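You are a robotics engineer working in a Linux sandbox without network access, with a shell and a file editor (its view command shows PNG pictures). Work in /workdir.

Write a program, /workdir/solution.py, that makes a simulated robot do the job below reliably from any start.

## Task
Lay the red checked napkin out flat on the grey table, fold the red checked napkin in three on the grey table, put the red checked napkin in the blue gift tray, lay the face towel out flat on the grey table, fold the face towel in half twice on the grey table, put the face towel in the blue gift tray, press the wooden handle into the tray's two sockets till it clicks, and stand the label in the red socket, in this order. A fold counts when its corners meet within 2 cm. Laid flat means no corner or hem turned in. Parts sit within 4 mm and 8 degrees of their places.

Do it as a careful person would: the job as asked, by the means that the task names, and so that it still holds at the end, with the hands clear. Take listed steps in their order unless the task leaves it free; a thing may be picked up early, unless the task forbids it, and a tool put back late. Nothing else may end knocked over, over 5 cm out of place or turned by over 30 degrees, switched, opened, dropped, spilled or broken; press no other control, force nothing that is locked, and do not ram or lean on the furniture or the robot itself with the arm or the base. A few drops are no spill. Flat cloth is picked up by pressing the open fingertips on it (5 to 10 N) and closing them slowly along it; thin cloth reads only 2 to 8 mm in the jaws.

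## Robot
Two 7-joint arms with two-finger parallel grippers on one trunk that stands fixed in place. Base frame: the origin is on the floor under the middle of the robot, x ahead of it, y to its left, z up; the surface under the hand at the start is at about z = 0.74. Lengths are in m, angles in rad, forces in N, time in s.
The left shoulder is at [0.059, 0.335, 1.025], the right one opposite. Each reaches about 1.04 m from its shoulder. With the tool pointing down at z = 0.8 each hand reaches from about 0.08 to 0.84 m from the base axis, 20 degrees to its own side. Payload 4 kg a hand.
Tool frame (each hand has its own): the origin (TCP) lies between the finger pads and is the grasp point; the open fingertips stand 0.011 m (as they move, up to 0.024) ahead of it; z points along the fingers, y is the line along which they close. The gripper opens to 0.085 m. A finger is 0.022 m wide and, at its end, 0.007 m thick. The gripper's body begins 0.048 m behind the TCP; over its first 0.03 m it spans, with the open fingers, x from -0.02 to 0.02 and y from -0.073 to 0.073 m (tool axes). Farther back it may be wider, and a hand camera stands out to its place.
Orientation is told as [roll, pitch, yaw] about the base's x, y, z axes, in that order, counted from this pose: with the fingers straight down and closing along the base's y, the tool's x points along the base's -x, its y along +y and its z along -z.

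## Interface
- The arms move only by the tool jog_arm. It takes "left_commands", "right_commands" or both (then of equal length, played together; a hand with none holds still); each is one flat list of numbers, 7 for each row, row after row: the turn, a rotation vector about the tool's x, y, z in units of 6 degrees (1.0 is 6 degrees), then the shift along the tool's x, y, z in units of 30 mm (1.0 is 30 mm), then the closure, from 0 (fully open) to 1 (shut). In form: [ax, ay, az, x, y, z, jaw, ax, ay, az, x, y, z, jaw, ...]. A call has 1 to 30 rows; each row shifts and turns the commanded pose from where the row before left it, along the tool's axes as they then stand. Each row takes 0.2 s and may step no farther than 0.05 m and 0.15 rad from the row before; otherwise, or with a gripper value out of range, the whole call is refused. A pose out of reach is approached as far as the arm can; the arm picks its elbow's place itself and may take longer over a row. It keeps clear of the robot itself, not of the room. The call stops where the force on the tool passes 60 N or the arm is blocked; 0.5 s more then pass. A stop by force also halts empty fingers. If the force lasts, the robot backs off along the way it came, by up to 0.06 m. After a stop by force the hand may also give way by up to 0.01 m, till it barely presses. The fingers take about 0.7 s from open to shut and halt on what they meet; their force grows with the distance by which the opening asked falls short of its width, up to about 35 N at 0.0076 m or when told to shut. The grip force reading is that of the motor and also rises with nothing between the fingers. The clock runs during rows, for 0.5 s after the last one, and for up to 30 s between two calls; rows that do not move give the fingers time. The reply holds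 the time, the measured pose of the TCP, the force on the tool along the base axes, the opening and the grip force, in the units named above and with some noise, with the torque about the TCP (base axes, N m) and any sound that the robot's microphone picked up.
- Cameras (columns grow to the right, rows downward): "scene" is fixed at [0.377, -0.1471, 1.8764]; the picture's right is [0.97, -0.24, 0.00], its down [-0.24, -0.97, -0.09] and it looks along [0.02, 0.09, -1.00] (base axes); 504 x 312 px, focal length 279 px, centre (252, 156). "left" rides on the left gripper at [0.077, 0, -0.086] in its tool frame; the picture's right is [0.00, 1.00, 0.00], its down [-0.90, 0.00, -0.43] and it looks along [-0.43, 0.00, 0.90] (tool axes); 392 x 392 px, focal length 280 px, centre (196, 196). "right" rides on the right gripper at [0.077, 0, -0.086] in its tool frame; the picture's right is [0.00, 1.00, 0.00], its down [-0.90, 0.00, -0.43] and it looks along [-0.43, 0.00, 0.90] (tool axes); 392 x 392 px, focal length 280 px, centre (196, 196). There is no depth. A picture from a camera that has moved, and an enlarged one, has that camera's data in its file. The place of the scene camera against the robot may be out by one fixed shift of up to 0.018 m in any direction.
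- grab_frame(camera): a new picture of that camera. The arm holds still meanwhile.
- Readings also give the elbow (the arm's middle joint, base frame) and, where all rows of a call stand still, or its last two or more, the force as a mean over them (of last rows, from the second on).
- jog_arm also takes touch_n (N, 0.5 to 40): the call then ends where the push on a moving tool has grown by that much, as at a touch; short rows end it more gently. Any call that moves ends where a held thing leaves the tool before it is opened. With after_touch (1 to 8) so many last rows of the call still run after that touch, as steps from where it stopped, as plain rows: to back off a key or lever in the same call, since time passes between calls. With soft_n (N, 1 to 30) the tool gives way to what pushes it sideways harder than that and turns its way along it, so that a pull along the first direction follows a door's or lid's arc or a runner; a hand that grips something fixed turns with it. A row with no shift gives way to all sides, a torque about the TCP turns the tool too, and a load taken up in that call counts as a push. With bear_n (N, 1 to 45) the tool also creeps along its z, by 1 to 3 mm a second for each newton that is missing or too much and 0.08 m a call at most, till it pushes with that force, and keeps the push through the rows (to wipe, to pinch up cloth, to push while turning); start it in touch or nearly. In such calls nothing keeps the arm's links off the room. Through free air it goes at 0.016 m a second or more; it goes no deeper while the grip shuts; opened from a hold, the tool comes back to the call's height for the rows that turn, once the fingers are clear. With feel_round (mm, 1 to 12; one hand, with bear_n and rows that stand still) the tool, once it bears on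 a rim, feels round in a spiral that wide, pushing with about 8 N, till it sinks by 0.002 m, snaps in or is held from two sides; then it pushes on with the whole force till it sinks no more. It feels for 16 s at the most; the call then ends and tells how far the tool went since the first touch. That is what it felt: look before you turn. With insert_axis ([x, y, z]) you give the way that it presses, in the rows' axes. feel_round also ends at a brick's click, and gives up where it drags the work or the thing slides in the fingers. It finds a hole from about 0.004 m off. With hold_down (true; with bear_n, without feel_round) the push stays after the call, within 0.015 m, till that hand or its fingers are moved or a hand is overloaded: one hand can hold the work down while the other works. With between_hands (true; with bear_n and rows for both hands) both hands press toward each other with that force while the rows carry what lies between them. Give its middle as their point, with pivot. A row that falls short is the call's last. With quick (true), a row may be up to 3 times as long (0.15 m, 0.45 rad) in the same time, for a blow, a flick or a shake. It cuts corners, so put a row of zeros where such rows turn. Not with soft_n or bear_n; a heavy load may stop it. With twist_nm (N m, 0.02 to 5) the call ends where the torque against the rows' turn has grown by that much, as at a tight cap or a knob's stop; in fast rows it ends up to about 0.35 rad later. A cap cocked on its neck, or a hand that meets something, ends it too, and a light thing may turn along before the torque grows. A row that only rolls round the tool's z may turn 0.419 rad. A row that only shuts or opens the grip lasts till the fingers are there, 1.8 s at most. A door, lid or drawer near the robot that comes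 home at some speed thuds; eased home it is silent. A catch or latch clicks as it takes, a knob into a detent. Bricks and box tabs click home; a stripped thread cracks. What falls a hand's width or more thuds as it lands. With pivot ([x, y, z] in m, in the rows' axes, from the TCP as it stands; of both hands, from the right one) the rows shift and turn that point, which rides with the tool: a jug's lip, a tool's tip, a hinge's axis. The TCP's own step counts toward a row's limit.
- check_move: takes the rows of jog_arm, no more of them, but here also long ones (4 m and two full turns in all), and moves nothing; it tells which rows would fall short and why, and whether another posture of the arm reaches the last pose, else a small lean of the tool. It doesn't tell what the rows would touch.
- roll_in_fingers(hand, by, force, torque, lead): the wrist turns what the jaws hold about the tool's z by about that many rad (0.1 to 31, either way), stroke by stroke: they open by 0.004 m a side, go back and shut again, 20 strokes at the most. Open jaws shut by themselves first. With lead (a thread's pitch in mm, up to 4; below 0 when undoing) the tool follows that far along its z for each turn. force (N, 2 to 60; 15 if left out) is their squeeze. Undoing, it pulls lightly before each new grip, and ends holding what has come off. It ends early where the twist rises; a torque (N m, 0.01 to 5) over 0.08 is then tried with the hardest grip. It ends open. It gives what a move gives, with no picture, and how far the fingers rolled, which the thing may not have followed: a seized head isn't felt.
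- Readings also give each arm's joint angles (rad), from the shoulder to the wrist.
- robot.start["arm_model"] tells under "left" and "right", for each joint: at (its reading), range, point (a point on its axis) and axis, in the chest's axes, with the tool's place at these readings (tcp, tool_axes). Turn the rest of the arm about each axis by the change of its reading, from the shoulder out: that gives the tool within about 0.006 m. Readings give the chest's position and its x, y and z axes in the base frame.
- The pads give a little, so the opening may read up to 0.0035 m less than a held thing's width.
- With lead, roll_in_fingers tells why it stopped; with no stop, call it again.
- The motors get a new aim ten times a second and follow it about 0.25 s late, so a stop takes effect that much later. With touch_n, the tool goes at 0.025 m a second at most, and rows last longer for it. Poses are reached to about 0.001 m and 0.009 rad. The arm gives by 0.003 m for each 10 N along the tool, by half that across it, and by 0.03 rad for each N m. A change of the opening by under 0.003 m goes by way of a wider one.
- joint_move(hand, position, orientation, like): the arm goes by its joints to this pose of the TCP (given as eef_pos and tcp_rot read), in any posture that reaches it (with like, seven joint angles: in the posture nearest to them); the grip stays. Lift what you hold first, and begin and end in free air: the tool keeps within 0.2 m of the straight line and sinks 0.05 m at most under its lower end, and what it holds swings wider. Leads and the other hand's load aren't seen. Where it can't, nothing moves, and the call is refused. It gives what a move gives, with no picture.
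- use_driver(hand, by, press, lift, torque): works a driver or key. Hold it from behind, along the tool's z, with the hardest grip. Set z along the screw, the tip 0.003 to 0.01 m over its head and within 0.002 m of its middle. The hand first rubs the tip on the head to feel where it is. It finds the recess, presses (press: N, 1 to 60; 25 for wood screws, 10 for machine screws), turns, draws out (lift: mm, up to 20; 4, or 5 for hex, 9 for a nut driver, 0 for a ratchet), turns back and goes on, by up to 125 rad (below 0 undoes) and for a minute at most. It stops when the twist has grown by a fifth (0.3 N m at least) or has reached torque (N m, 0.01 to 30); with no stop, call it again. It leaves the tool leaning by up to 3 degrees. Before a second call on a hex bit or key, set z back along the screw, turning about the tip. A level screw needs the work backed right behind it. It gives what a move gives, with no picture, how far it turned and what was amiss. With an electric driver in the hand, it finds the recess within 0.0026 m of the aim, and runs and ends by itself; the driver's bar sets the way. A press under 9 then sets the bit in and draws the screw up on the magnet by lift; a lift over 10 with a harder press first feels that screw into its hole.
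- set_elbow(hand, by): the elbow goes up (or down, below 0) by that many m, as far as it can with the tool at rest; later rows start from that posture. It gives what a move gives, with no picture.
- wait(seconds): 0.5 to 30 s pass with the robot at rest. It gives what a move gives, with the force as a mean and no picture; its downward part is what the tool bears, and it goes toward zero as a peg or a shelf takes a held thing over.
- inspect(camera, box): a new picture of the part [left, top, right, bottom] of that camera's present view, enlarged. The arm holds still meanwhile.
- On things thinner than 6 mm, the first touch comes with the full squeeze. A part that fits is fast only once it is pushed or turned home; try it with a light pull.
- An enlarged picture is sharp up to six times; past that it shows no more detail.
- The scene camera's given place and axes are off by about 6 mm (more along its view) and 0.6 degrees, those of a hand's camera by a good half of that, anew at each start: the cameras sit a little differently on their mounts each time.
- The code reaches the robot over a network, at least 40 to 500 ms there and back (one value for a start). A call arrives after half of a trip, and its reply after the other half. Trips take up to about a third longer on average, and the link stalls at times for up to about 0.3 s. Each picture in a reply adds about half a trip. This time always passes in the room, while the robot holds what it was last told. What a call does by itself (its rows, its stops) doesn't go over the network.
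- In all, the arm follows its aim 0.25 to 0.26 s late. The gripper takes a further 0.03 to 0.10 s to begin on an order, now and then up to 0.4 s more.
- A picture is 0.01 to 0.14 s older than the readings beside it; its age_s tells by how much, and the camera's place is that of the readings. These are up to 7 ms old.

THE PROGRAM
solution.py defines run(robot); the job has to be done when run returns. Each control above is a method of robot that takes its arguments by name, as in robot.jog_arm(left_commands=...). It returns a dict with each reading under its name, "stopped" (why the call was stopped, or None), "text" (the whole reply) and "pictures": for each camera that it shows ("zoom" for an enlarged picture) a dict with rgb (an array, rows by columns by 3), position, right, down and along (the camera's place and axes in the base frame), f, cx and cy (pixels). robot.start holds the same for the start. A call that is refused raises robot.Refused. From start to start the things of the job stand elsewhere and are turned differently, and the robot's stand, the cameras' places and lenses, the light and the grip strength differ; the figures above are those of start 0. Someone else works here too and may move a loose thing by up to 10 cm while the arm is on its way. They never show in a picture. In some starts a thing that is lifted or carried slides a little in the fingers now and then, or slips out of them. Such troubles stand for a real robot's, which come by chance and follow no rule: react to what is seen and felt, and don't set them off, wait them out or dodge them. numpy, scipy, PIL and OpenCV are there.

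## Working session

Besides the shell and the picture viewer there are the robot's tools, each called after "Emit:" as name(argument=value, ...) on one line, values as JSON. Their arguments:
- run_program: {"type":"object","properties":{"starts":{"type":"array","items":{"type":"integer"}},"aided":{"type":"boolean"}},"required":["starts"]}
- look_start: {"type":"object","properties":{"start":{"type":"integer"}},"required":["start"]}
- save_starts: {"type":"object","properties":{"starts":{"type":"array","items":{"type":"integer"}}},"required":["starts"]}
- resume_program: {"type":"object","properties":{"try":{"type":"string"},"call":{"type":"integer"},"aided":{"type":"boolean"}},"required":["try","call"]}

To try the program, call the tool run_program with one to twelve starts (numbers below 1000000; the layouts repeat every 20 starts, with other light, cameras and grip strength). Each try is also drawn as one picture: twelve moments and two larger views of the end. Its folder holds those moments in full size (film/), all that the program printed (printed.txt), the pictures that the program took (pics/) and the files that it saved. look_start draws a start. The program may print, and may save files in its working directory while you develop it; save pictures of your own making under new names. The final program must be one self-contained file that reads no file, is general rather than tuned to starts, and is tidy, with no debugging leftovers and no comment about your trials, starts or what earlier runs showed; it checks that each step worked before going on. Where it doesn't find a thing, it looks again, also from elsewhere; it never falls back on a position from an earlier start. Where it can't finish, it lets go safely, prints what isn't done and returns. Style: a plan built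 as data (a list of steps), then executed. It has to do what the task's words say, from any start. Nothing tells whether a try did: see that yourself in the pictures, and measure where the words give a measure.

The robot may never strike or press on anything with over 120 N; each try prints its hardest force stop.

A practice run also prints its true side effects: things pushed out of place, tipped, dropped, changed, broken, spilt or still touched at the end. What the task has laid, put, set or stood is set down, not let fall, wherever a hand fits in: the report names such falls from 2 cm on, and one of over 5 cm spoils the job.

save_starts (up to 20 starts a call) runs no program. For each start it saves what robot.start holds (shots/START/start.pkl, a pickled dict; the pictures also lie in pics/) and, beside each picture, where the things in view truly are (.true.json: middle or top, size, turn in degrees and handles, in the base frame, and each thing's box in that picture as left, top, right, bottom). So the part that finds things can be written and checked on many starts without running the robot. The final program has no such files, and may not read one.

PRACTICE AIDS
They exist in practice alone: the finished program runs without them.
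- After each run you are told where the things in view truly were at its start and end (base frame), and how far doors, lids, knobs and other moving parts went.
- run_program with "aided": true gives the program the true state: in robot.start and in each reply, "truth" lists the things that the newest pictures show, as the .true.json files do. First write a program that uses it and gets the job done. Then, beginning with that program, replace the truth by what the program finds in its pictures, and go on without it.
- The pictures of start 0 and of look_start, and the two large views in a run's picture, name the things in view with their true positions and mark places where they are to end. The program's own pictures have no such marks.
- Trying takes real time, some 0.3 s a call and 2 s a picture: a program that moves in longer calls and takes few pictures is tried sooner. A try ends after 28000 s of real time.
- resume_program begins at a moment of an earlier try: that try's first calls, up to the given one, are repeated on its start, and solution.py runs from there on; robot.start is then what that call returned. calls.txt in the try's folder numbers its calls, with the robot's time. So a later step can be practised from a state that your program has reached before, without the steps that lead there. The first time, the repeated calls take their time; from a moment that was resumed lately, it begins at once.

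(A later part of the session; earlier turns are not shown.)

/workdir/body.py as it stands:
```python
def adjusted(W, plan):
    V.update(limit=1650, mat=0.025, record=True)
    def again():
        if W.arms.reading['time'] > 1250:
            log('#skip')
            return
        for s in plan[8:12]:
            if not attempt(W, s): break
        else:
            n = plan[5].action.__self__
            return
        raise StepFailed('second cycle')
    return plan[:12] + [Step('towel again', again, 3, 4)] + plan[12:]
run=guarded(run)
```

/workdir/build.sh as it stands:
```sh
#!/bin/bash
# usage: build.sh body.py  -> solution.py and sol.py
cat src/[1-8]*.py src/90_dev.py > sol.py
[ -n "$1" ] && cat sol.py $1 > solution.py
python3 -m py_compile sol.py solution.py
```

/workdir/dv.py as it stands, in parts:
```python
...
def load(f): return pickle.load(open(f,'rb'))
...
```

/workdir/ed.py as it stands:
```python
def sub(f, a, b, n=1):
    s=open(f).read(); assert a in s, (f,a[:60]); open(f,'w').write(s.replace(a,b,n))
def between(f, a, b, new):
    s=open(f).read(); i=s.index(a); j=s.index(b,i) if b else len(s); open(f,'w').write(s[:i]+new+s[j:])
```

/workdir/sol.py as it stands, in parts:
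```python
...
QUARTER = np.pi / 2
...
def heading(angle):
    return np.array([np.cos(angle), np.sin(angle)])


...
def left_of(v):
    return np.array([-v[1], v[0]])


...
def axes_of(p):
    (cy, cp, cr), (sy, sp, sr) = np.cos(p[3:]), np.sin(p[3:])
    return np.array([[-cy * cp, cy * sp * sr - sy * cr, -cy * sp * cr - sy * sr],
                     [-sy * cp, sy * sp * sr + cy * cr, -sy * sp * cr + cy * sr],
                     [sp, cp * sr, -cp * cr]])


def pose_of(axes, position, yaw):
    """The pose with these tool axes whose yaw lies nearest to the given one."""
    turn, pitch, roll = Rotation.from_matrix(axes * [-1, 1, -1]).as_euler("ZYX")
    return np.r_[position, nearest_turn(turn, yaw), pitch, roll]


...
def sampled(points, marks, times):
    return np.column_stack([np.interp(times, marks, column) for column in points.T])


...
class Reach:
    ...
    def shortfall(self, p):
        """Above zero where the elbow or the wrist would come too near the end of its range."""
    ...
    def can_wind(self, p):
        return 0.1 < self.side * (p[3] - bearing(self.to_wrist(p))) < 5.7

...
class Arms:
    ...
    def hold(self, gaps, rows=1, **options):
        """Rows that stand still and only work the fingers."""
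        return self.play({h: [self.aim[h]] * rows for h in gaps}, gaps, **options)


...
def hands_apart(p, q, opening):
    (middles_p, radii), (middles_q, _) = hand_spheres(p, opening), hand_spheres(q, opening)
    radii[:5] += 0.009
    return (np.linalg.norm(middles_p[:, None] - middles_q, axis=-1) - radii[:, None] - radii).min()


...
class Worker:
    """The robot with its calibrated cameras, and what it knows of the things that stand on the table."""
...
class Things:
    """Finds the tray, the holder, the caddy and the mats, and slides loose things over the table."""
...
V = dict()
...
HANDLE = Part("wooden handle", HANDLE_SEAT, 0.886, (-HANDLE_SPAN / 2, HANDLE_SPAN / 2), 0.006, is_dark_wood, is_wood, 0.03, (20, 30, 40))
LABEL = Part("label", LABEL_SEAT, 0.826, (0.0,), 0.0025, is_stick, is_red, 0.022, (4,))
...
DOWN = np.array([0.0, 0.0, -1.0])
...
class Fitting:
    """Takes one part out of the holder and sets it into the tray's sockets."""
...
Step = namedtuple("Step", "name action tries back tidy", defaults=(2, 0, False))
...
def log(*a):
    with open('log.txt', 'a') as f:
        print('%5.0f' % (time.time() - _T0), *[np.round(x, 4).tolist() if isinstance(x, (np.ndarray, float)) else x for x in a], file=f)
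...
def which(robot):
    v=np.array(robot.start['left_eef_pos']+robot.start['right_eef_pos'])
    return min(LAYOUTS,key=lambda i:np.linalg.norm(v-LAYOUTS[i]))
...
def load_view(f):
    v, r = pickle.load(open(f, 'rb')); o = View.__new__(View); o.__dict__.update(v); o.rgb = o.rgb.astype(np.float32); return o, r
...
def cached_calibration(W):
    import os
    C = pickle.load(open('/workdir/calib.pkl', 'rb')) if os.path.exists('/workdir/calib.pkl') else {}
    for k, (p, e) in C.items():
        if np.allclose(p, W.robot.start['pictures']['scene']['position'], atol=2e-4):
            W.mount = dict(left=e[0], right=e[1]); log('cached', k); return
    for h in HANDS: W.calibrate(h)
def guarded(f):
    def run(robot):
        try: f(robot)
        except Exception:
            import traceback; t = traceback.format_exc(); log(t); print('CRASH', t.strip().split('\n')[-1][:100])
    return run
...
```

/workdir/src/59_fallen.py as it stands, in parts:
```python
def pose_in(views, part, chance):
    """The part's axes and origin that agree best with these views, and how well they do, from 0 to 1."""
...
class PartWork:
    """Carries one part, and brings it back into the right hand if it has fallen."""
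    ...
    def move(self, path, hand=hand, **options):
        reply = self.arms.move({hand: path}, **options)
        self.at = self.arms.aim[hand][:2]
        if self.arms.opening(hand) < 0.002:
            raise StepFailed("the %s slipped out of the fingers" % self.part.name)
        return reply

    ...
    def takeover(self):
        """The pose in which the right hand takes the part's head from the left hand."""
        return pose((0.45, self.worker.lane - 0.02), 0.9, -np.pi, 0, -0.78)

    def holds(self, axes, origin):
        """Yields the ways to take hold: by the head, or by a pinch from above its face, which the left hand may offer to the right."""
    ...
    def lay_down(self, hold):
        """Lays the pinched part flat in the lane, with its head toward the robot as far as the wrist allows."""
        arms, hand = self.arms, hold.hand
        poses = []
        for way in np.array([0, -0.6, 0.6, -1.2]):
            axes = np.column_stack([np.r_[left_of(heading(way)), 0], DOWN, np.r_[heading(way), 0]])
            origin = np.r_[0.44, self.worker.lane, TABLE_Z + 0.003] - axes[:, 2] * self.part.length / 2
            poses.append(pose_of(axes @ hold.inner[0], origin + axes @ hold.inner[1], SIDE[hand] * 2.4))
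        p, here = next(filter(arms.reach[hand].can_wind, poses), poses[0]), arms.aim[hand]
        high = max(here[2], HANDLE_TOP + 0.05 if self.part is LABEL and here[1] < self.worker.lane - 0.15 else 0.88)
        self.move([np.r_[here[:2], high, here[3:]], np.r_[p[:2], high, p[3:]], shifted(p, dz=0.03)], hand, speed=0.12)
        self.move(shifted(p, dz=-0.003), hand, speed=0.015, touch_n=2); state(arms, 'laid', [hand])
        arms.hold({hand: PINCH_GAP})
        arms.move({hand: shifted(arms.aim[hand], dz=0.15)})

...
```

```bash
cd /workdir; python3 - <<'E'
from ed import *
sub('src/59_fallen.py','''            axes = np.column_stack([np.r_[left_of(heading(way)), 0], DOWN, np.r_[heading(way), 0]])
''','''            axes = np.column_stack([np.r_[heading(way - QUARTER), 0], DOWN, np.r_[heading(way), 0]])
''')
sub('src/59_fallen.py','for way in np.array([0, -0.6, 0.6, -1.2]):','for way in (0, -0.6, 0.6, -1.2):')
E
cat > body_drop.py <<'E'
import sys
DROPS={0:[('H','gauge',0.15),('L','gauge',0.6)],1:[('H','gauge',0.7),('L','feel_in',0.3)],2:[('H','feel_in',0.3),('L','feel_in',0.7)],
       3:[('H','feel_in',0.55),('L','gauge',0.05)],4:[('H','feel_in',0.75),('L','feel_in',0.5)],5:[('H','feel_in',0.98),('L','feel_in',0.98)],
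       6:[('H','gauge',0.4),('L','gauge',0.95)],7:[('H','take',0.9),('L','take',0.9)],8:[('H','gauge',0.95),('L','feel_in',0.85)],9:[('H','feel_in',0.45),('L','gauge',0.3)]}
def adjusted(W, plan):
    V.update(limit=700, mat=0.025, film=True)
    n0=len(W.mount); k=which(W.robot)
    cached=[0]
    def cal():
        cached_calibration(W)
        if 'cached' in open('log.txt').read(): pend.extend(DROPS.get(k,[]))
    pend=[]; move=PartWork.move
    def dropping(self,path,hand='right',**o):
        name=sys._getframe(1).f_code.co_name
        if pend and pend[0][:2]==('H' if self.part is HANDLE else 'L',name) and (o.get('speed')==0.12 or name=='take'):
            P=np.vstack([self.arms.aim[hand],np.atleast_2d(path)]); s=np.r_[0,np.cumsum(np.linalg.norm(np.diff(P[:,:3],axis=0),axis=1)+1e-6)]
            t=pend.pop(0)[2]*s[-1]; path=sampled(P,s,np.r_[s[1:][s[1:]<t],t])
            self.arms.move({hand:path},**o); self.arms.hold({hand:0.03},2); self.arms.hold({hand:0},2); log('#drop',path[-1])
            path=path[-1]
        return move(self,path,hand,**o)
    PartWork.move=dropping
    return [plan[0],Step('cal',cal)]+[plan[3]]+plan[12:16]+plan[17:]
run=guarded(run)
E
./build.sh body_drop.py; cat > t33.py <<'E'
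from sol import *
import time,pickle
vs=[load_view(f'runs/030_start140/v{n}.pkl')[0] for n in (147,148)]
t=time.time(); print(pose_in(vs,HANDLE,np.random.default_rng(0)),time.time()-t)
class R: start=pickle.load(open('shots/0/start.pkl','rb'))
W=Worker(R); W.lane=-0.125; T=Things(W)
for part in (HANDLE,LABEL):
    F=Fitting(T,part); F.at=np.array([0.44,-0.125]); tk=F.takeover(); print(part.name,W.arms.reach['right'].shortfall(tk))
    axes=np.column_stack([np.r_[heading(-QUARTER),0],DOWN,np.r_[heading(0),0]]); o=np.array([0.38,-0.125,0.743])
    for h in F.holds(axes,o):
        if h.hand=='left':
            offer=pose_of(axes_of(tk)@h.inner[0],tk[:3]+axes_of(tk)@h.inner[1],2.4)
            print(np.round(h.pose,2),np.round(offer,2),h.offer is not None,'%.3f %.3f %.3f'%(hands_apart(offer,tk,0.034),W.arms.reach['left'].shortfall(offer),W.arms.reach['left'].shortfall(h.pose)),W.arms.reach['left'].can_wind(offer))
E
python3 t33.py
```

```text
(array([[-2.09290186e-02, -2.86940795e-01, -9.57719665e-01],
       [-9.99780690e-01,  6.71593648e-03,  1.98360264e-02],
       [ 7.40219253e-04,  9.57924776e-01, -2.87018424e-01]]), array([ 0.62581697, -0.09300334,  0.78154522]), 0.8185611963272095) 4.470832109451294
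wooden handle -0.11222247619955356
[ 0.48 -0.24  0.76  3.14  0.    0.  ] [ 0.56 -0.06  0.84  4.71 -0.79  0.  ] True 0.093 -0.183 -0.005 True
[ 0.48 -0.01  0.76  3.14  0.    0.  ] [ 0.34 -0.06  0.84  4.71 -0.79  0.  ] True 0.093 -0.042 -0.166 True
[ 0.4  -0.2   0.76  2.17  0.    0.  ] [ 0.53 -0.12  0.9   3.59 -0.41  0.7 ] False 0.047 -0.184 -0.076 True
[ 0.4  -0.05  0.76  4.11  0.    0.  ] [ 0.37 -0.12  0.9  -0.45 -0.41 -0.7 ] False 0.047 -0.110 -0.201 True
[ 0.38 -0.12  0.76  1.57  0.    0.  ] [ 0.45 -0.13  0.92  3.14  0.    0.79] False -0.021 -0.185 -0.153 True
[ 0.48 -0.24  0.76  0.    0.    0.  ] [ 0.56 -0.06  0.84  1.57  0.79  0.  ] True 0.093 -0.183 -0.005 True
[ 0.48 -0.01  0.76  0.    0.    0.  ] [ 0.34 -0.06  0.84  1.57  0.79  0.  ] True 0.093 -0.042 -0.166 True
[ 0.4  -0.2   0.76  5.31  0.    0.  ] [ 0.53 -0.12  0.9   0.45  0.41 -0.7 ] False 0.028 -0.184 -0.076 True
[ 0.4  -0.05  0.76  0.97  0.    0.  ] [ 0.37 -0.12  0.9   2.69  0.41  0.7 ] False 0.028 -0.110 -0.201 True
[ 0.38 -0.12  0.76  4.71  0.    0.  ] [ 0.45 -0.13  0.92  0.    0.   -0.79] False -0.021 -0.185 -0.153 True
label -0.11222247619955356
[ 0.43 -0.12  0.76  3.14  0.    0.  ] [ 0.45 -0.1   0.88  4.71 -0.79  0.  ] True 0.021 -0.160 -0.124 True
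[ 0.43 -0.12  0.76  0.    0.    0.  ] [ 0.45 -0.1   0.88  1.57  0.79  0.  ] True 0.021 -0.160 -0.124 True
```

```bash
cd /workdir; ls; wc -l src/*.py; cat body_drop.py; cat build.sh
```

```text
__pycache__
body.py
body_drop.py
body_mock.py
body_unfold.py
build.sh
calib.pkl
dv.py
e30.py
e31.py
e32.py
ed.py
fv.py
grid.py
lib0.py
lv.py
mock.py
mont.py
old
p1.py
p2.py
pics
q0.txt
queue.txt
runs
seq.py
shots
sol.py
solution.py
src
start0
stat1.py
stat2.py
stat3.py
stat4.py
summ.py
t1.py
t10.py
t11.py
t12.py
t13.py
t14.py
t15.py
t16.py
t17.py
t2.py
t20.py
t21.py
t22.py
t23.py
t24.py
t25.py
t26.py
t27.py
t28.py
t29.py
t3.py
t30.py
t31.py
t32.py
t33.py
t4.py
t5.py
t6.py
t7.py
t8.py
t9.py
tmp
   241 src/10_core.py
    89 src/20_view.py
    68 src/25_calibrate.py
   186 src/30_outline.py
    41 src/40_room.py
   178 src/45_worker.py
   223 src/47_things.py
   190 src/50_cloth.py
   255 src/52_spread.py
   164 src/54_fold.py
    58 src/58_parts.py
   191 src/59_fallen.py
   162 src/60_fitting.py
    62 src/70_plan.py
   120 src/90_dev.py
  2228 total
import sys
DROPS={0:[('H','gauge',0.15),('L','gauge',0.6)],1:[('H','gauge',0.7),('L','feel_in',0.3)],2:[('H','feel_in',0.3),('L','feel_in',0.7)],
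       3:[('H','feel_in',0.55),('L','gauge',0.05)],4:[('H','feel_in',0.75),('L','feel_in',0.5)],5:[('H','feel_in',0.98),('L','feel_in',0.98)],
       6:[('H','gauge',0.4),('L','gauge',0.95)],7:[('H','take',0.9),('L','take',0.9)],8:[('H','gauge',0.95),('L','feel_in',0.85)],9:[('H','feel_in',0.45),('L','gauge',0.3)]}
def adjusted(W, plan):
    V.update(limit=700, mat=0.025, film=True)
    n0=len(W.mount); k=which(W.robot)
    cached=[0]
    def cal():
        cached_calibration(W)
        if 'cached' in open('log.txt').read(): pend.extend(DROPS.get(k,[]))
    pend=[]; move=PartWork.move
    def dropping(self,path,hand='right',**o):
        name=sys._getframe(1).f_code.co_name
        if pend and pend[0][:2]==('H' if self.part is HANDLE else 'L',name) and (o.get('speed')==0.12 or name=='take'):
            P=np.vstack([self.arms.aim[hand],np.atleast_2d(path)]); s=np.r_[0,np.cumsum(np.linalg.norm(np.diff(P[:,:3],axis=0),axis=1)+1e-6)]
            t=pend.pop(0)[2]*s[-1]; path=sampled(P,s,np.r_[s[1:][s[1:]<t],t])
            self.arms.move({hand:path},**o); self.arms.hold({hand:0.03},2); self.arms.hold({hand:0},2); log('#drop',path[-1])
            path=path[-1]
        return move(self,path,hand,**o)
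    PartWork.move=dropping
    return [plan[0],Step('cal',cal)]+[plan[3]]+plan[12:16]+plan[17:]
run=guarded(run)
#!/bin/bash
# usage: build.sh body.py  -> solution.py and sol.py
cat src/[1-8]*.py src/90_dev.py > sol.py
[ -n "$1" ] && cat sol.py $1 > solution.py
python3 -m py_compile sol.py solution.py
```

```bash
cd /workdir; cat src/10_core.py src/45_worker.py
```

```text
import copy
import itertools
from collections import Counter, namedtuple

import cv2
import numpy as np
from scipy import ndimage, optimize
from scipy.spatial.transform import Rotation

HANDS = ("left", "right")
SIDE = {"left": 1.0, "right": -1.0}
FULL_OPENING = 0.0853
QUARTER = np.pi / 2
EASY_POSTURE = np.array([-0.7, 0.3, -0.7, 1.5, 0.1, 1.5, 2.5])      # joint angles with the elbow up and the wrist free to wind
GIVE = np.array([0.00015, 0.00015, 0.0003])   # m the arm yields for each newton


class StepFailed(Exception):
    """A step of the plan could not be brought to its end."""


# ------------------------------------------------------------------ geometry

def unit(v):
    v = np.asarray(v, float)
    return v / max(np.linalg.norm(v), 1e-12)


def heading(angle):
    return np.array([np.cos(angle), np.sin(angle)])


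def bearing(v):
    return float(np.arctan2(v[1], v[0]))


def left_of(v):
    return np.array([-v[1], v[0]])


def nearest_turn(angle, to, period=2 * np.pi):
    """The angle plus the multiple of the period that lies nearest to `to`."""
    return to + (angle - to + period / 2) % period - period / 2


def pose(xy, z, yaw=0.0, pitch=0.0, roll=0.0):
    """A tool pose: position, then yaw (not wrapped, it tells the wrist's winding), pitch and roll."""
    return np.array([xy[0], xy[1], z, yaw, pitch, roll], float)


def axes_of(p):
    (cy, cp, cr), (sy, sp, sr) = np.cos(p[3:]), np.sin(p[3:])
    return np.array([[-cy * cp, cy * sp * sr - sy * cr, -cy * sp * cr - sy * sr],
                     [-sy * cp, sy * sp * sr + cy * cr, -sy * sp * cr + cy * sr],
                     [sp, cp * sr, -cp * cr]])


def pose_of(axes, position, yaw):
    """The pose with these tool axes whose yaw lies nearest to the given one."""
    turn, pitch, roll = Rotation.from_matrix(axes * [-1, 1, -1]).as_euler("ZYX")
    return np.r_[position, nearest_turn(turn, yaw), pitch, roll]


def shifted(p, dx=0.0, dy=0.0, dz=0.0):
    return p + np.array([dx, dy, dz, 0, 0, 0])


def drawn_back(p, by):
    return shifted(p, *(axes_of(p)[:, 2] * -by))


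def tip_reach(opening):
    """How far the fingertips stand ahead of the TCP at this opening."""
    return 0.024 - 0.013 * (opening / FULL_OPENING) ** 2.3


# -------------------------------------------------------------------- motion

def sampled(points, marks, times):
    return np.column_stack([np.interp(times, marks, column) for column in points.T])


def rows_for(track):
    """The rows of jog_arm that lead along these poses, each of which has the opening as a seventh number."""
    rows = []
    for before, p in zip(track, track[1:]):
        axes = axes_of(before[:6])
        turn = Rotation.from_matrix(axes.T @ axes_of(p[:6])).as_rotvec() / np.radians(6)
        rows.append([*turn, *(axes.T @ (p[:3] - before[:3]) / 0.03), np.clip(1 - p[6] / FULL_OPENING, 0, 1)])
    return np.array(rows)


def row_sizes(track):
    """Each step of the track, as a share of the longest row allowed."""
    rows = rows_for(track)
    return np.maximum(np.linalg.norm(rows[:, :3], axis=1) / 1.4, np.linalg.norm(rows[:, 3:6], axis=1) / 1.6)


class Reach:
    """What one arm can reach, judged by where its wrist would be."""

    def __init__(self, start, hand):
        model = start["arm_model"][hand]
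        points = np.array(model["point"] + [model["tcp"]]) @ np.array(start["chest axes"]) + start["chest position"]
        self.side = SIDE[hand]
        self.shoulder = points[1]
        self.upper, self.fore, self.hand = np.linalg.norm(np.diff(points[[1, 3, 5, 7]], axis=0), axis=1)

    def to_wrist(self, p):
        return p[:3] - self.hand * axes_of(p)[:, 2] - self.shoulder

    def shortfall(self, p):
        """Above zero where the elbow or the wrist would come too near the end of its range."""
        line = self.to_wrist(p)
        span = np.linalg.norm(line)
        dip = np.arccos(np.clip((span ** 2 + self.fore ** 2 - self.upper ** 2) / (2 * span * self.fore), -1, 1))
        slope = np.arcsin(line[2] / span) - dip
        forearm = np.r_[np.cos(slope) * unit(line[:2]), np.sin(slope)]
        bend = np.arccos(np.clip(forearm @ axes_of(p)[:, 2], -1, 1))
        return max(span - (self.upper + self.fore - 0.02), 0.29 - span, 0.3 * (bend - 1.9))

    def can_wind(self, p):
        return 0.1 < self.side * (p[3] - bearing(self.to_wrist(p))) < 5.7

    def leaned(self, p):
        """The pose, with the tool leaned as far as it takes to bring it within reach."""
        p = p.copy()
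        for _ in range(12):
            short = self.shortfall(p)
            if short <= 1e-4:
                break
            slope = np.array([self.shortfall(p + 1e-3 * np.eye(6)[k]) - short for k in (4, 5)]) / 1e-3
            p[4:] -= unit(slope) * min(0.1, short / max(np.linalg.norm(slope), 1e-6))
        return p


class Arms:
    """Both arms, moved through way points given in the base frame."""

    def __init__(self, robot):
        self.robot = robot
        self.reading = robot.start
        self.aim = {h: np.zeros(6) for h in HANDS}
        self.aim = {h: self.measured(h) for h in HANDS}
        self.gap = {h: FULL_OPENING for h in HANDS}
        self.reach = {h: Reach(robot.start, h) for h in HANDS}
        self.clicks = 0                       # heard so far

    def measured(self, hand):
        roll, pitch, yaw = self.reading[hand + "_tcp_rot"]
        return np.r_[self.reading[hand + "_eef_pos"], nearest_turn(yaw, self.aim[hand][3]), pitch, roll]

    def opening(self, hand):
        return self.reading[hand + "_opening"]

    def holding(self, hand):
        return self.gap[hand] < 0.001 and self.opening(hand) > 0.0006

    def holders(self):
        return [h for h in HANDS if self.holding(h)]

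    def force(self, hand):
        return np.array(self.reading[hand + "_ft_force"])

    def note(self, reply):
        if "left_eef_pos" in reply:
            self.reading = reply
        self.clicks += any("heard" in line and "snap" in line for line in reply["text"].splitlines())
        if 'heard' in reply["text"]: log('#heard', [l for l in reply["text"].splitlines() if 'heard' in l])
        return reply

    def play(self, tracks, gaps=None, **options):
        """Runs one row for each pose of the tracks; gaps holds each hand's opening, or one for each row."""
        count = len(next(iter(tracks.values())))
        tracks = {h: np.column_stack([[self.aim[h], *track], np.r_[self.gap[h], np.broadcast_to((gaps or {}).get(h, self.gap[h]), count)]])
                  for h, track in tracks.items()}
        sizes = np.max([row_sizes(track) for track in tracks.values()], axis=0)
        marks = np.concatenate([k + np.linspace(0, 1, int(size) + 2)[1:] for k, size in enumerate(sizes)])
        tracks = {h: sampled(track, np.arange(count + 1), np.r_[0, marks]) for h, track in tracks.items()}
        rows, count = {h: rows_for(track) for h, track in tracks.items()}, len(marks)
        for first in range(0, count, 30):
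            last = min(first + 30, count)
            reply = self.note(self.robot.jog_arm(**{h + "_commands": rows[h][first:last].ravel().tolist() for h in rows}, **options))
            for hand, track in tracks.items():
                self.aim[hand], self.gap[hand] = track[last, :6], track[last, 6]
            if reply["stopped"] or "bear_n" in options or "out of reach" in reply["text"]:
                for hand in tracks:
                    self.aim[hand] = shifted(self.measured(hand), *(-GIVE * self.force(hand)))
            if reply["stopped"] or "out of reach" in reply["text"]:
                if 'as much as was asked' not in str(reply["stopped"]): log('STOP', str(reply["stopped"])[:70], [l[:260] for l in reply["text"].split("\n") if "out of reach" in l], {h: np.round(self.aim[h], 3).tolist() for h in tracks})
                break
        return reply

    def move(self, paths, gaps=None, speed=0.22, spin=0.7, **options):
        """Moves the hands together through their way points, leaning them where reach asks for it."""
        def durations(points):
            legs = [np.maximum(np.linalg.norm(np.diff(p[:, :3], axis=0), axis=1) / speed,
                               np.linalg.norm(np.diff(p[:, 3:], axis=0), axis=1) / spin) for p in points.values()]
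            return np.r_[0, np.cumsum(np.maximum(np.max(legs, axis=0), 1e-6))]

        points = {h: np.vstack([self.aim[h], np.atleast_2d(p)]) for h, p in paths.items()}
        marks = durations(points)
        points = {h: sampled(p, marks, np.union1d(marks, np.arange(0, marks[-1], 0.04 / speed))) for h, p in points.items()}
        points = {h: np.array([p[0]] + [self.reach[h].leaned(q) for q in p[1:]]) for h, p in points.items()}
        marks = durations(points)
        weights = np.ones(int(np.ceil(marks[-1] / 0.2 + 0.35)))
        if len(weights) > 2:
            weights = np.r_[weights[1:], 0.65, 0.25]
        times = np.cumsum(weights) / weights.sum() * marks[-1]
        return self.play({h: sampled(p, marks, times) for h, p in points.items()}, gaps, **options)

    def take_bearings(self):
        """Takes the measured pose for the commanded one, where the two have drifted apart."""
        for hand in HANDS:
            drift = self.measured(hand) - self.aim[hand]
            if np.linalg.norm(drift[:3]) > 0.003 or np.linalg.norm(drift[3:]) > 0.035:
                log('drift', hand, drift * 1000)
                self.aim[hand] = self.measured(hand)

    def arrived(self, hand, p):
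        return np.linalg.norm(self.aim[hand][:3] - p[:3]) < 0.005 and abs(self.aim[hand][3] - p[3]) < 0.06

    def is_contorted(self, hand):
        joints, p = self.reading[hand + "_joint angles"], self.aim[hand]
        winding = np.pi - SIDE[hand] * (p[3] - bearing(self.reach[hand].to_wrist(p)))
        return joints[1] < -0.35 or abs(joints[2]) > 1.6 or abs(joints[4]) > 1.9 or abs(joints[6] - winding) > np.pi

    def straighten(self, hand, p):
        """Brings the arm to this pose by its joints, in its easy posture, if there is a way."""
        try:
            self.note(self.robot.joint_move(hand=hand, position=p[:3].tolist(), orientation=p[:2:-1].tolist(), like=EASY_POSTURE.tolist()))
        except self.robot.Refused as e:
            log('#REFUSED', str(e)[:300])
            return
        self.aim[hand] = p
        self.aim[hand] = self.measured(hand)
        state(self, 'straightened', [hand])

    def hold(self, gaps, rows=1, **options):
        """Rows that stand still and only work the fingers."""
        return self.play({h: [self.aim[h]] * rows for h in gaps}, gaps, **options)


# ------------------------------------------------------------ hands and eyes

CARRY_Z = 0.96
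LOOKOUTS = [(x, y) for x in (0.5, 0.74) for y in (-0.12, 0.22, -0.45)]      # together they cover the table
CAMERA_AXES = np.array([[0, 1, 0], [-0.903, 0, -0.43], [-0.43, 0, 0.903]]).T


def fingertips_at(xy, z, yaw, pitch=0.0, roll=0.0, opening=0.0):
    """The tool pose that puts the middle between the fingertips over this point, and their lowest edge at z."""
    p = pose(xy, z, yaw, pitch, roll)
    axes = axes_of(p)
    p[:3] -= axes[:, 2] * tip_reach(opening)
    p[2] += 0.006 * abs(axes[2, 0]) + (opening / 2 + 0.005) * abs(axes[2, 1])
    return p


def tips_of(p, opening=0.0):
    return p[:3] + axes_of(p)[:, 2] * tip_reach(opening)


def camera_over(xy, z, yaw=0.0, pitch=0.0, roll=0.0):
    """The tool pose at this height whose camera has this spot of the table in the clear middle of its picture."""
    p = pose(xy, z, yaw, pitch, roll)
    eye, ray = axes_of(p) @ [0.077, 0, -0.086], axes_of(p) @ [-0.24, 0, 0.97]
    return shifted(p, *-(eye + ray * (TABLE_Z - z - eye[2]) / ray[2])[:2])


def camera_at(eye, target, yaw):
    """The tool pose with this yaw that puts the camera here and the target in the clear middle of its picture."""
    way = unit(np.asarray(target) - eye)
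    ahead, aside = way[:2] @ heading(yaw), way[:2] @ heading(yaw + QUARTER)
    roll = np.arcsin(aside / 0.97)
    p = pose(eye, eye[2], yaw, np.arctan2(0.24, 0.97 * np.cos(roll)) - np.arctan2(ahead, -way[2]), roll)
    return shifted(p, *-(axes_of(p) @ [0.077, 0, -0.086]))


def other(hand):
    return HANDS[1 - HANDS.index(hand)]


class Worker:
    """The robot with its calibrated cameras, and what it knows of the things that stand on the table."""

    def __init__(self, robot):
        self.arms = Arms(robot)
        self.robot = robot
        self.mount = {h: np.zeros(6) for h in HANDS}
        self.blocks = {}
        self.chance = np.random.default_rng(0)
        self.lane = None                      # y of the middle of the free stretch of table

    def picture(self, hand, box=None):
        arms = self.arms
        if box is None:
            picture = arms.note(self.robot.grab_frame(camera=hand))["pictures"][hand]
        else:
            picture = arms.note(self.robot.inspect(camera=hand, box=[int(v) for v in box]))["pictures"]["zoom"]
        view = View(picture).remounted(self.mount[hand])
        view.blank_fingers(arms.measured(hand), arms.opening(hand))
        keep_view(view, arms.reading)
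        return view

    def close_up(self, hand, points, border=0.012):
        """An enlarged picture of these points, from where the hand stands."""
        tool = self.arms.measured(hand)
        local = ((np.atleast_2d(points) - tool[:3]) @ axes_of(tool) - [0.077, 0, -0.086]) @ CAMERA_AXES
        pixels = 196 + 280 * local[:, :2] / local[:, 2:]
        half = np.clip(np.ptp(pixels, axis=0).max() / 2 + 280 * border / local[:, 2].min() + 8, 33, 196)
        middle = np.clip((pixels.min(0) + pixels.max(0)) / 2, half, 392 - half)
        return self.picture(hand, [*(middle - half), *(middle + half)])

    def reaching(self, hand, xy, z, yaw, pitch=0.0):
        """The pose that puts the fingertips here, leaned no more than reach asks for."""
        p = fingertips_at(xy, z, yaw, pitch)
        for _ in range(3):
            p = fingertips_at(xy, z, *self.arms.reach[hand].leaned(p)[3:])
        return p

    def over(self, hand, xy, z, turn=0.0):
        """The pose at this height that looks at this spot, leaned as reach asks for it."""
        p = camera_over(xy, z, SIDE[hand] * turn)
        for _ in range(3):
            p = camera_over(xy, z, *self.arms.reach[hand].leaned(p)[3:])
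        return p

    def parked(self, hand):
        return pose((0.42, 0.40), 1.08, 0.8, 0.1) if hand == "left" else pose((0.42, -0.45), 1.08, -0.8, 0.1)

    def go(self, paths, gaps=None):
        """Moves these hands through their way points, one after the other if need be, while an idle hand makes room."""
        arms, paths = self.arms, {h: np.atleast_2d(p) for h, p in paths.items()}
        count = len(next(iter(paths.values())))
        arms.take_bearings()
        arms.move({h: paths.get(h, [self.parked(h)] * count) for h in HANDS}, gaps)
        for step in range(count):
            for hand in HANDS[::-1]:
                if hand in paths and not arms.arrived(hand, paths[hand][-1]):
                    arms.move({hand: paths[hand][step]}, gaps)
        return all(arms.arrived(h, p[-1]) for h, p in paths.items())

    def spare_fingers(self):
        """The openings that take the fingers of each empty hand out of its camera's view."""
        return {h: FULL_OPENING for h in HANDS if not self.arms.holding(h)}

    def let_go(self):
        """Sets down whatever the hands hold, opens them and lifts them clear."""
        arms = self.arms
        if arms.holders():
            arms.move({h: shifted(arms.aim[h], dz=min(0.0, TABLE_Z + 0.035 - arms.aim[h][2])) for h in arms.holders()}, speed=0.025, touch_n=3)
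        arms.hold({h: max(0.04, arms.gap[h]) for h in HANDS})
        arms.move({h: shifted(p, dz=max(0.0, CARRY_Z - p[2])) for h, p in arms.aim.items()})

    def withdraw(self):
        self.let_go()
        self.go({h: self.parked(h) for h in HANDS}, self.spare_fingers())

    def relax(self, hands=()):
        """Brings these arms, and any that is twisted, into their easy posture."""
        for hand in HANDS:
            if hand in hands or self.arms.is_contorted(hand):
                self.arms.move({h: shifted(p, dz=max(0.0, 1.03 - p[2])) for h, p in self.arms.aim.items()})
                self.arms.straighten(hand, self.parked(hand))

    def get_ready(self):
        self.relax(HANDS)
        if any(map(self.arms.is_contorted, HANDS)):
            self.go({h: shifted(self.parked(h), *self.chance.uniform(-0.05, 0.1, 3)) for h in HANDS})
            raise StepFailed("an arm stays twisted")

    def sighted(self, mask, level, place, turn):
        """The outline of what this mask picks out near this place, seen whole and enlarged from above, or None."""
        def outline_in(view, low, high):
            m = Map(view, level, (max(low[0], TABLE_X[0] - 0.06), min(high[0], TABLE_X[1] + 0.03)), (low[1], high[1]))
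            found = mask(m)
            return Outline(m, found) if found.sum() * CELL ** 2 > 0.004 else None

        for z in (1.1, 1.16, 1.2):
            place = np.clip(place, (0.34, -0.6), (0.84, 0.42))
            hand = "left" if place[1] > 0.04 else "right"
            self.go({hand: self.over(hand, place, z, turn)}, self.spare_fingers())
            view = self.picture(hand)
            outline = outline_in(view, place - 0.36, place + 0.36)
            if outline is None:
                return None
            if outline.whole and np.linalg.norm(outline.middle - place) < 0.16:
                pixels = view.project(np.c_[outline.ring, np.full(len(outline.ring), level)])
                low, high = pixels.min(0) - 22, pixels.max(0) + 22
                half = min((high - low).max() / 2, 196)
                middle = np.clip((low + high) / 2, half, 392 - half)
                view = self.picture(hand, [*(middle - half), *(middle + half)])
                sharper = outline_in(view, outline.ring.min(0) - 0.045, outline.ring.max(0) + 0.045)
                return sharper if sharper and sharper.whole else outline
            place = outline.middle
        return None

    def sightings(self, mask, level, place=None, turn=0.0):
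        """Yields such outlines, first from over the place where the thing was left, then from all over the table."""
        self.relax()
        for lookout in [place] * (place is not None) + LOOKOUTS:
            outline = self.sighted(mask, level, lookout, turn)
            if outline is not None:
                yield outline

    def calibrate(self, hand):
        """Finds out how this hand's camera sits on its mount, from views of the same things from all sides."""
        side, views = SIDE[hand], []
        middle = np.array([0.46, 0.13 + 0.06 * side]) + self.chance.uniform(-0.015, 0.015, 2)
        for dx, dy, z, yaw, pitch in ((0, -0.12, 1.05, 0.1, 0), (0, 0.1, 1.03, 0.1, 0), (0, 0, 0.96, 0.1, -0.3), (0.1, 0, 1.0, 1.57, 0.5),
                                      (-0.08, 0, 1.0, 1.57, 0.5), (0, 0, 0.96, 3.14, 0.6), (0, 0.1, 1.03, 3.14, 0), (0, -0.12, 1.05, 3.14, 0)):
            self.go({hand: camera_over(middle + [dx, dy], z, yaw * side, pitch)})
            self.robot.wait(seconds=0.5)
            views.append(self.picture(hand))
        error = mount_error(views)
        if error is None:
            raise StepFailed("the %s camera's views have too little in common" % hand)
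        self.mount[hand] += error
```

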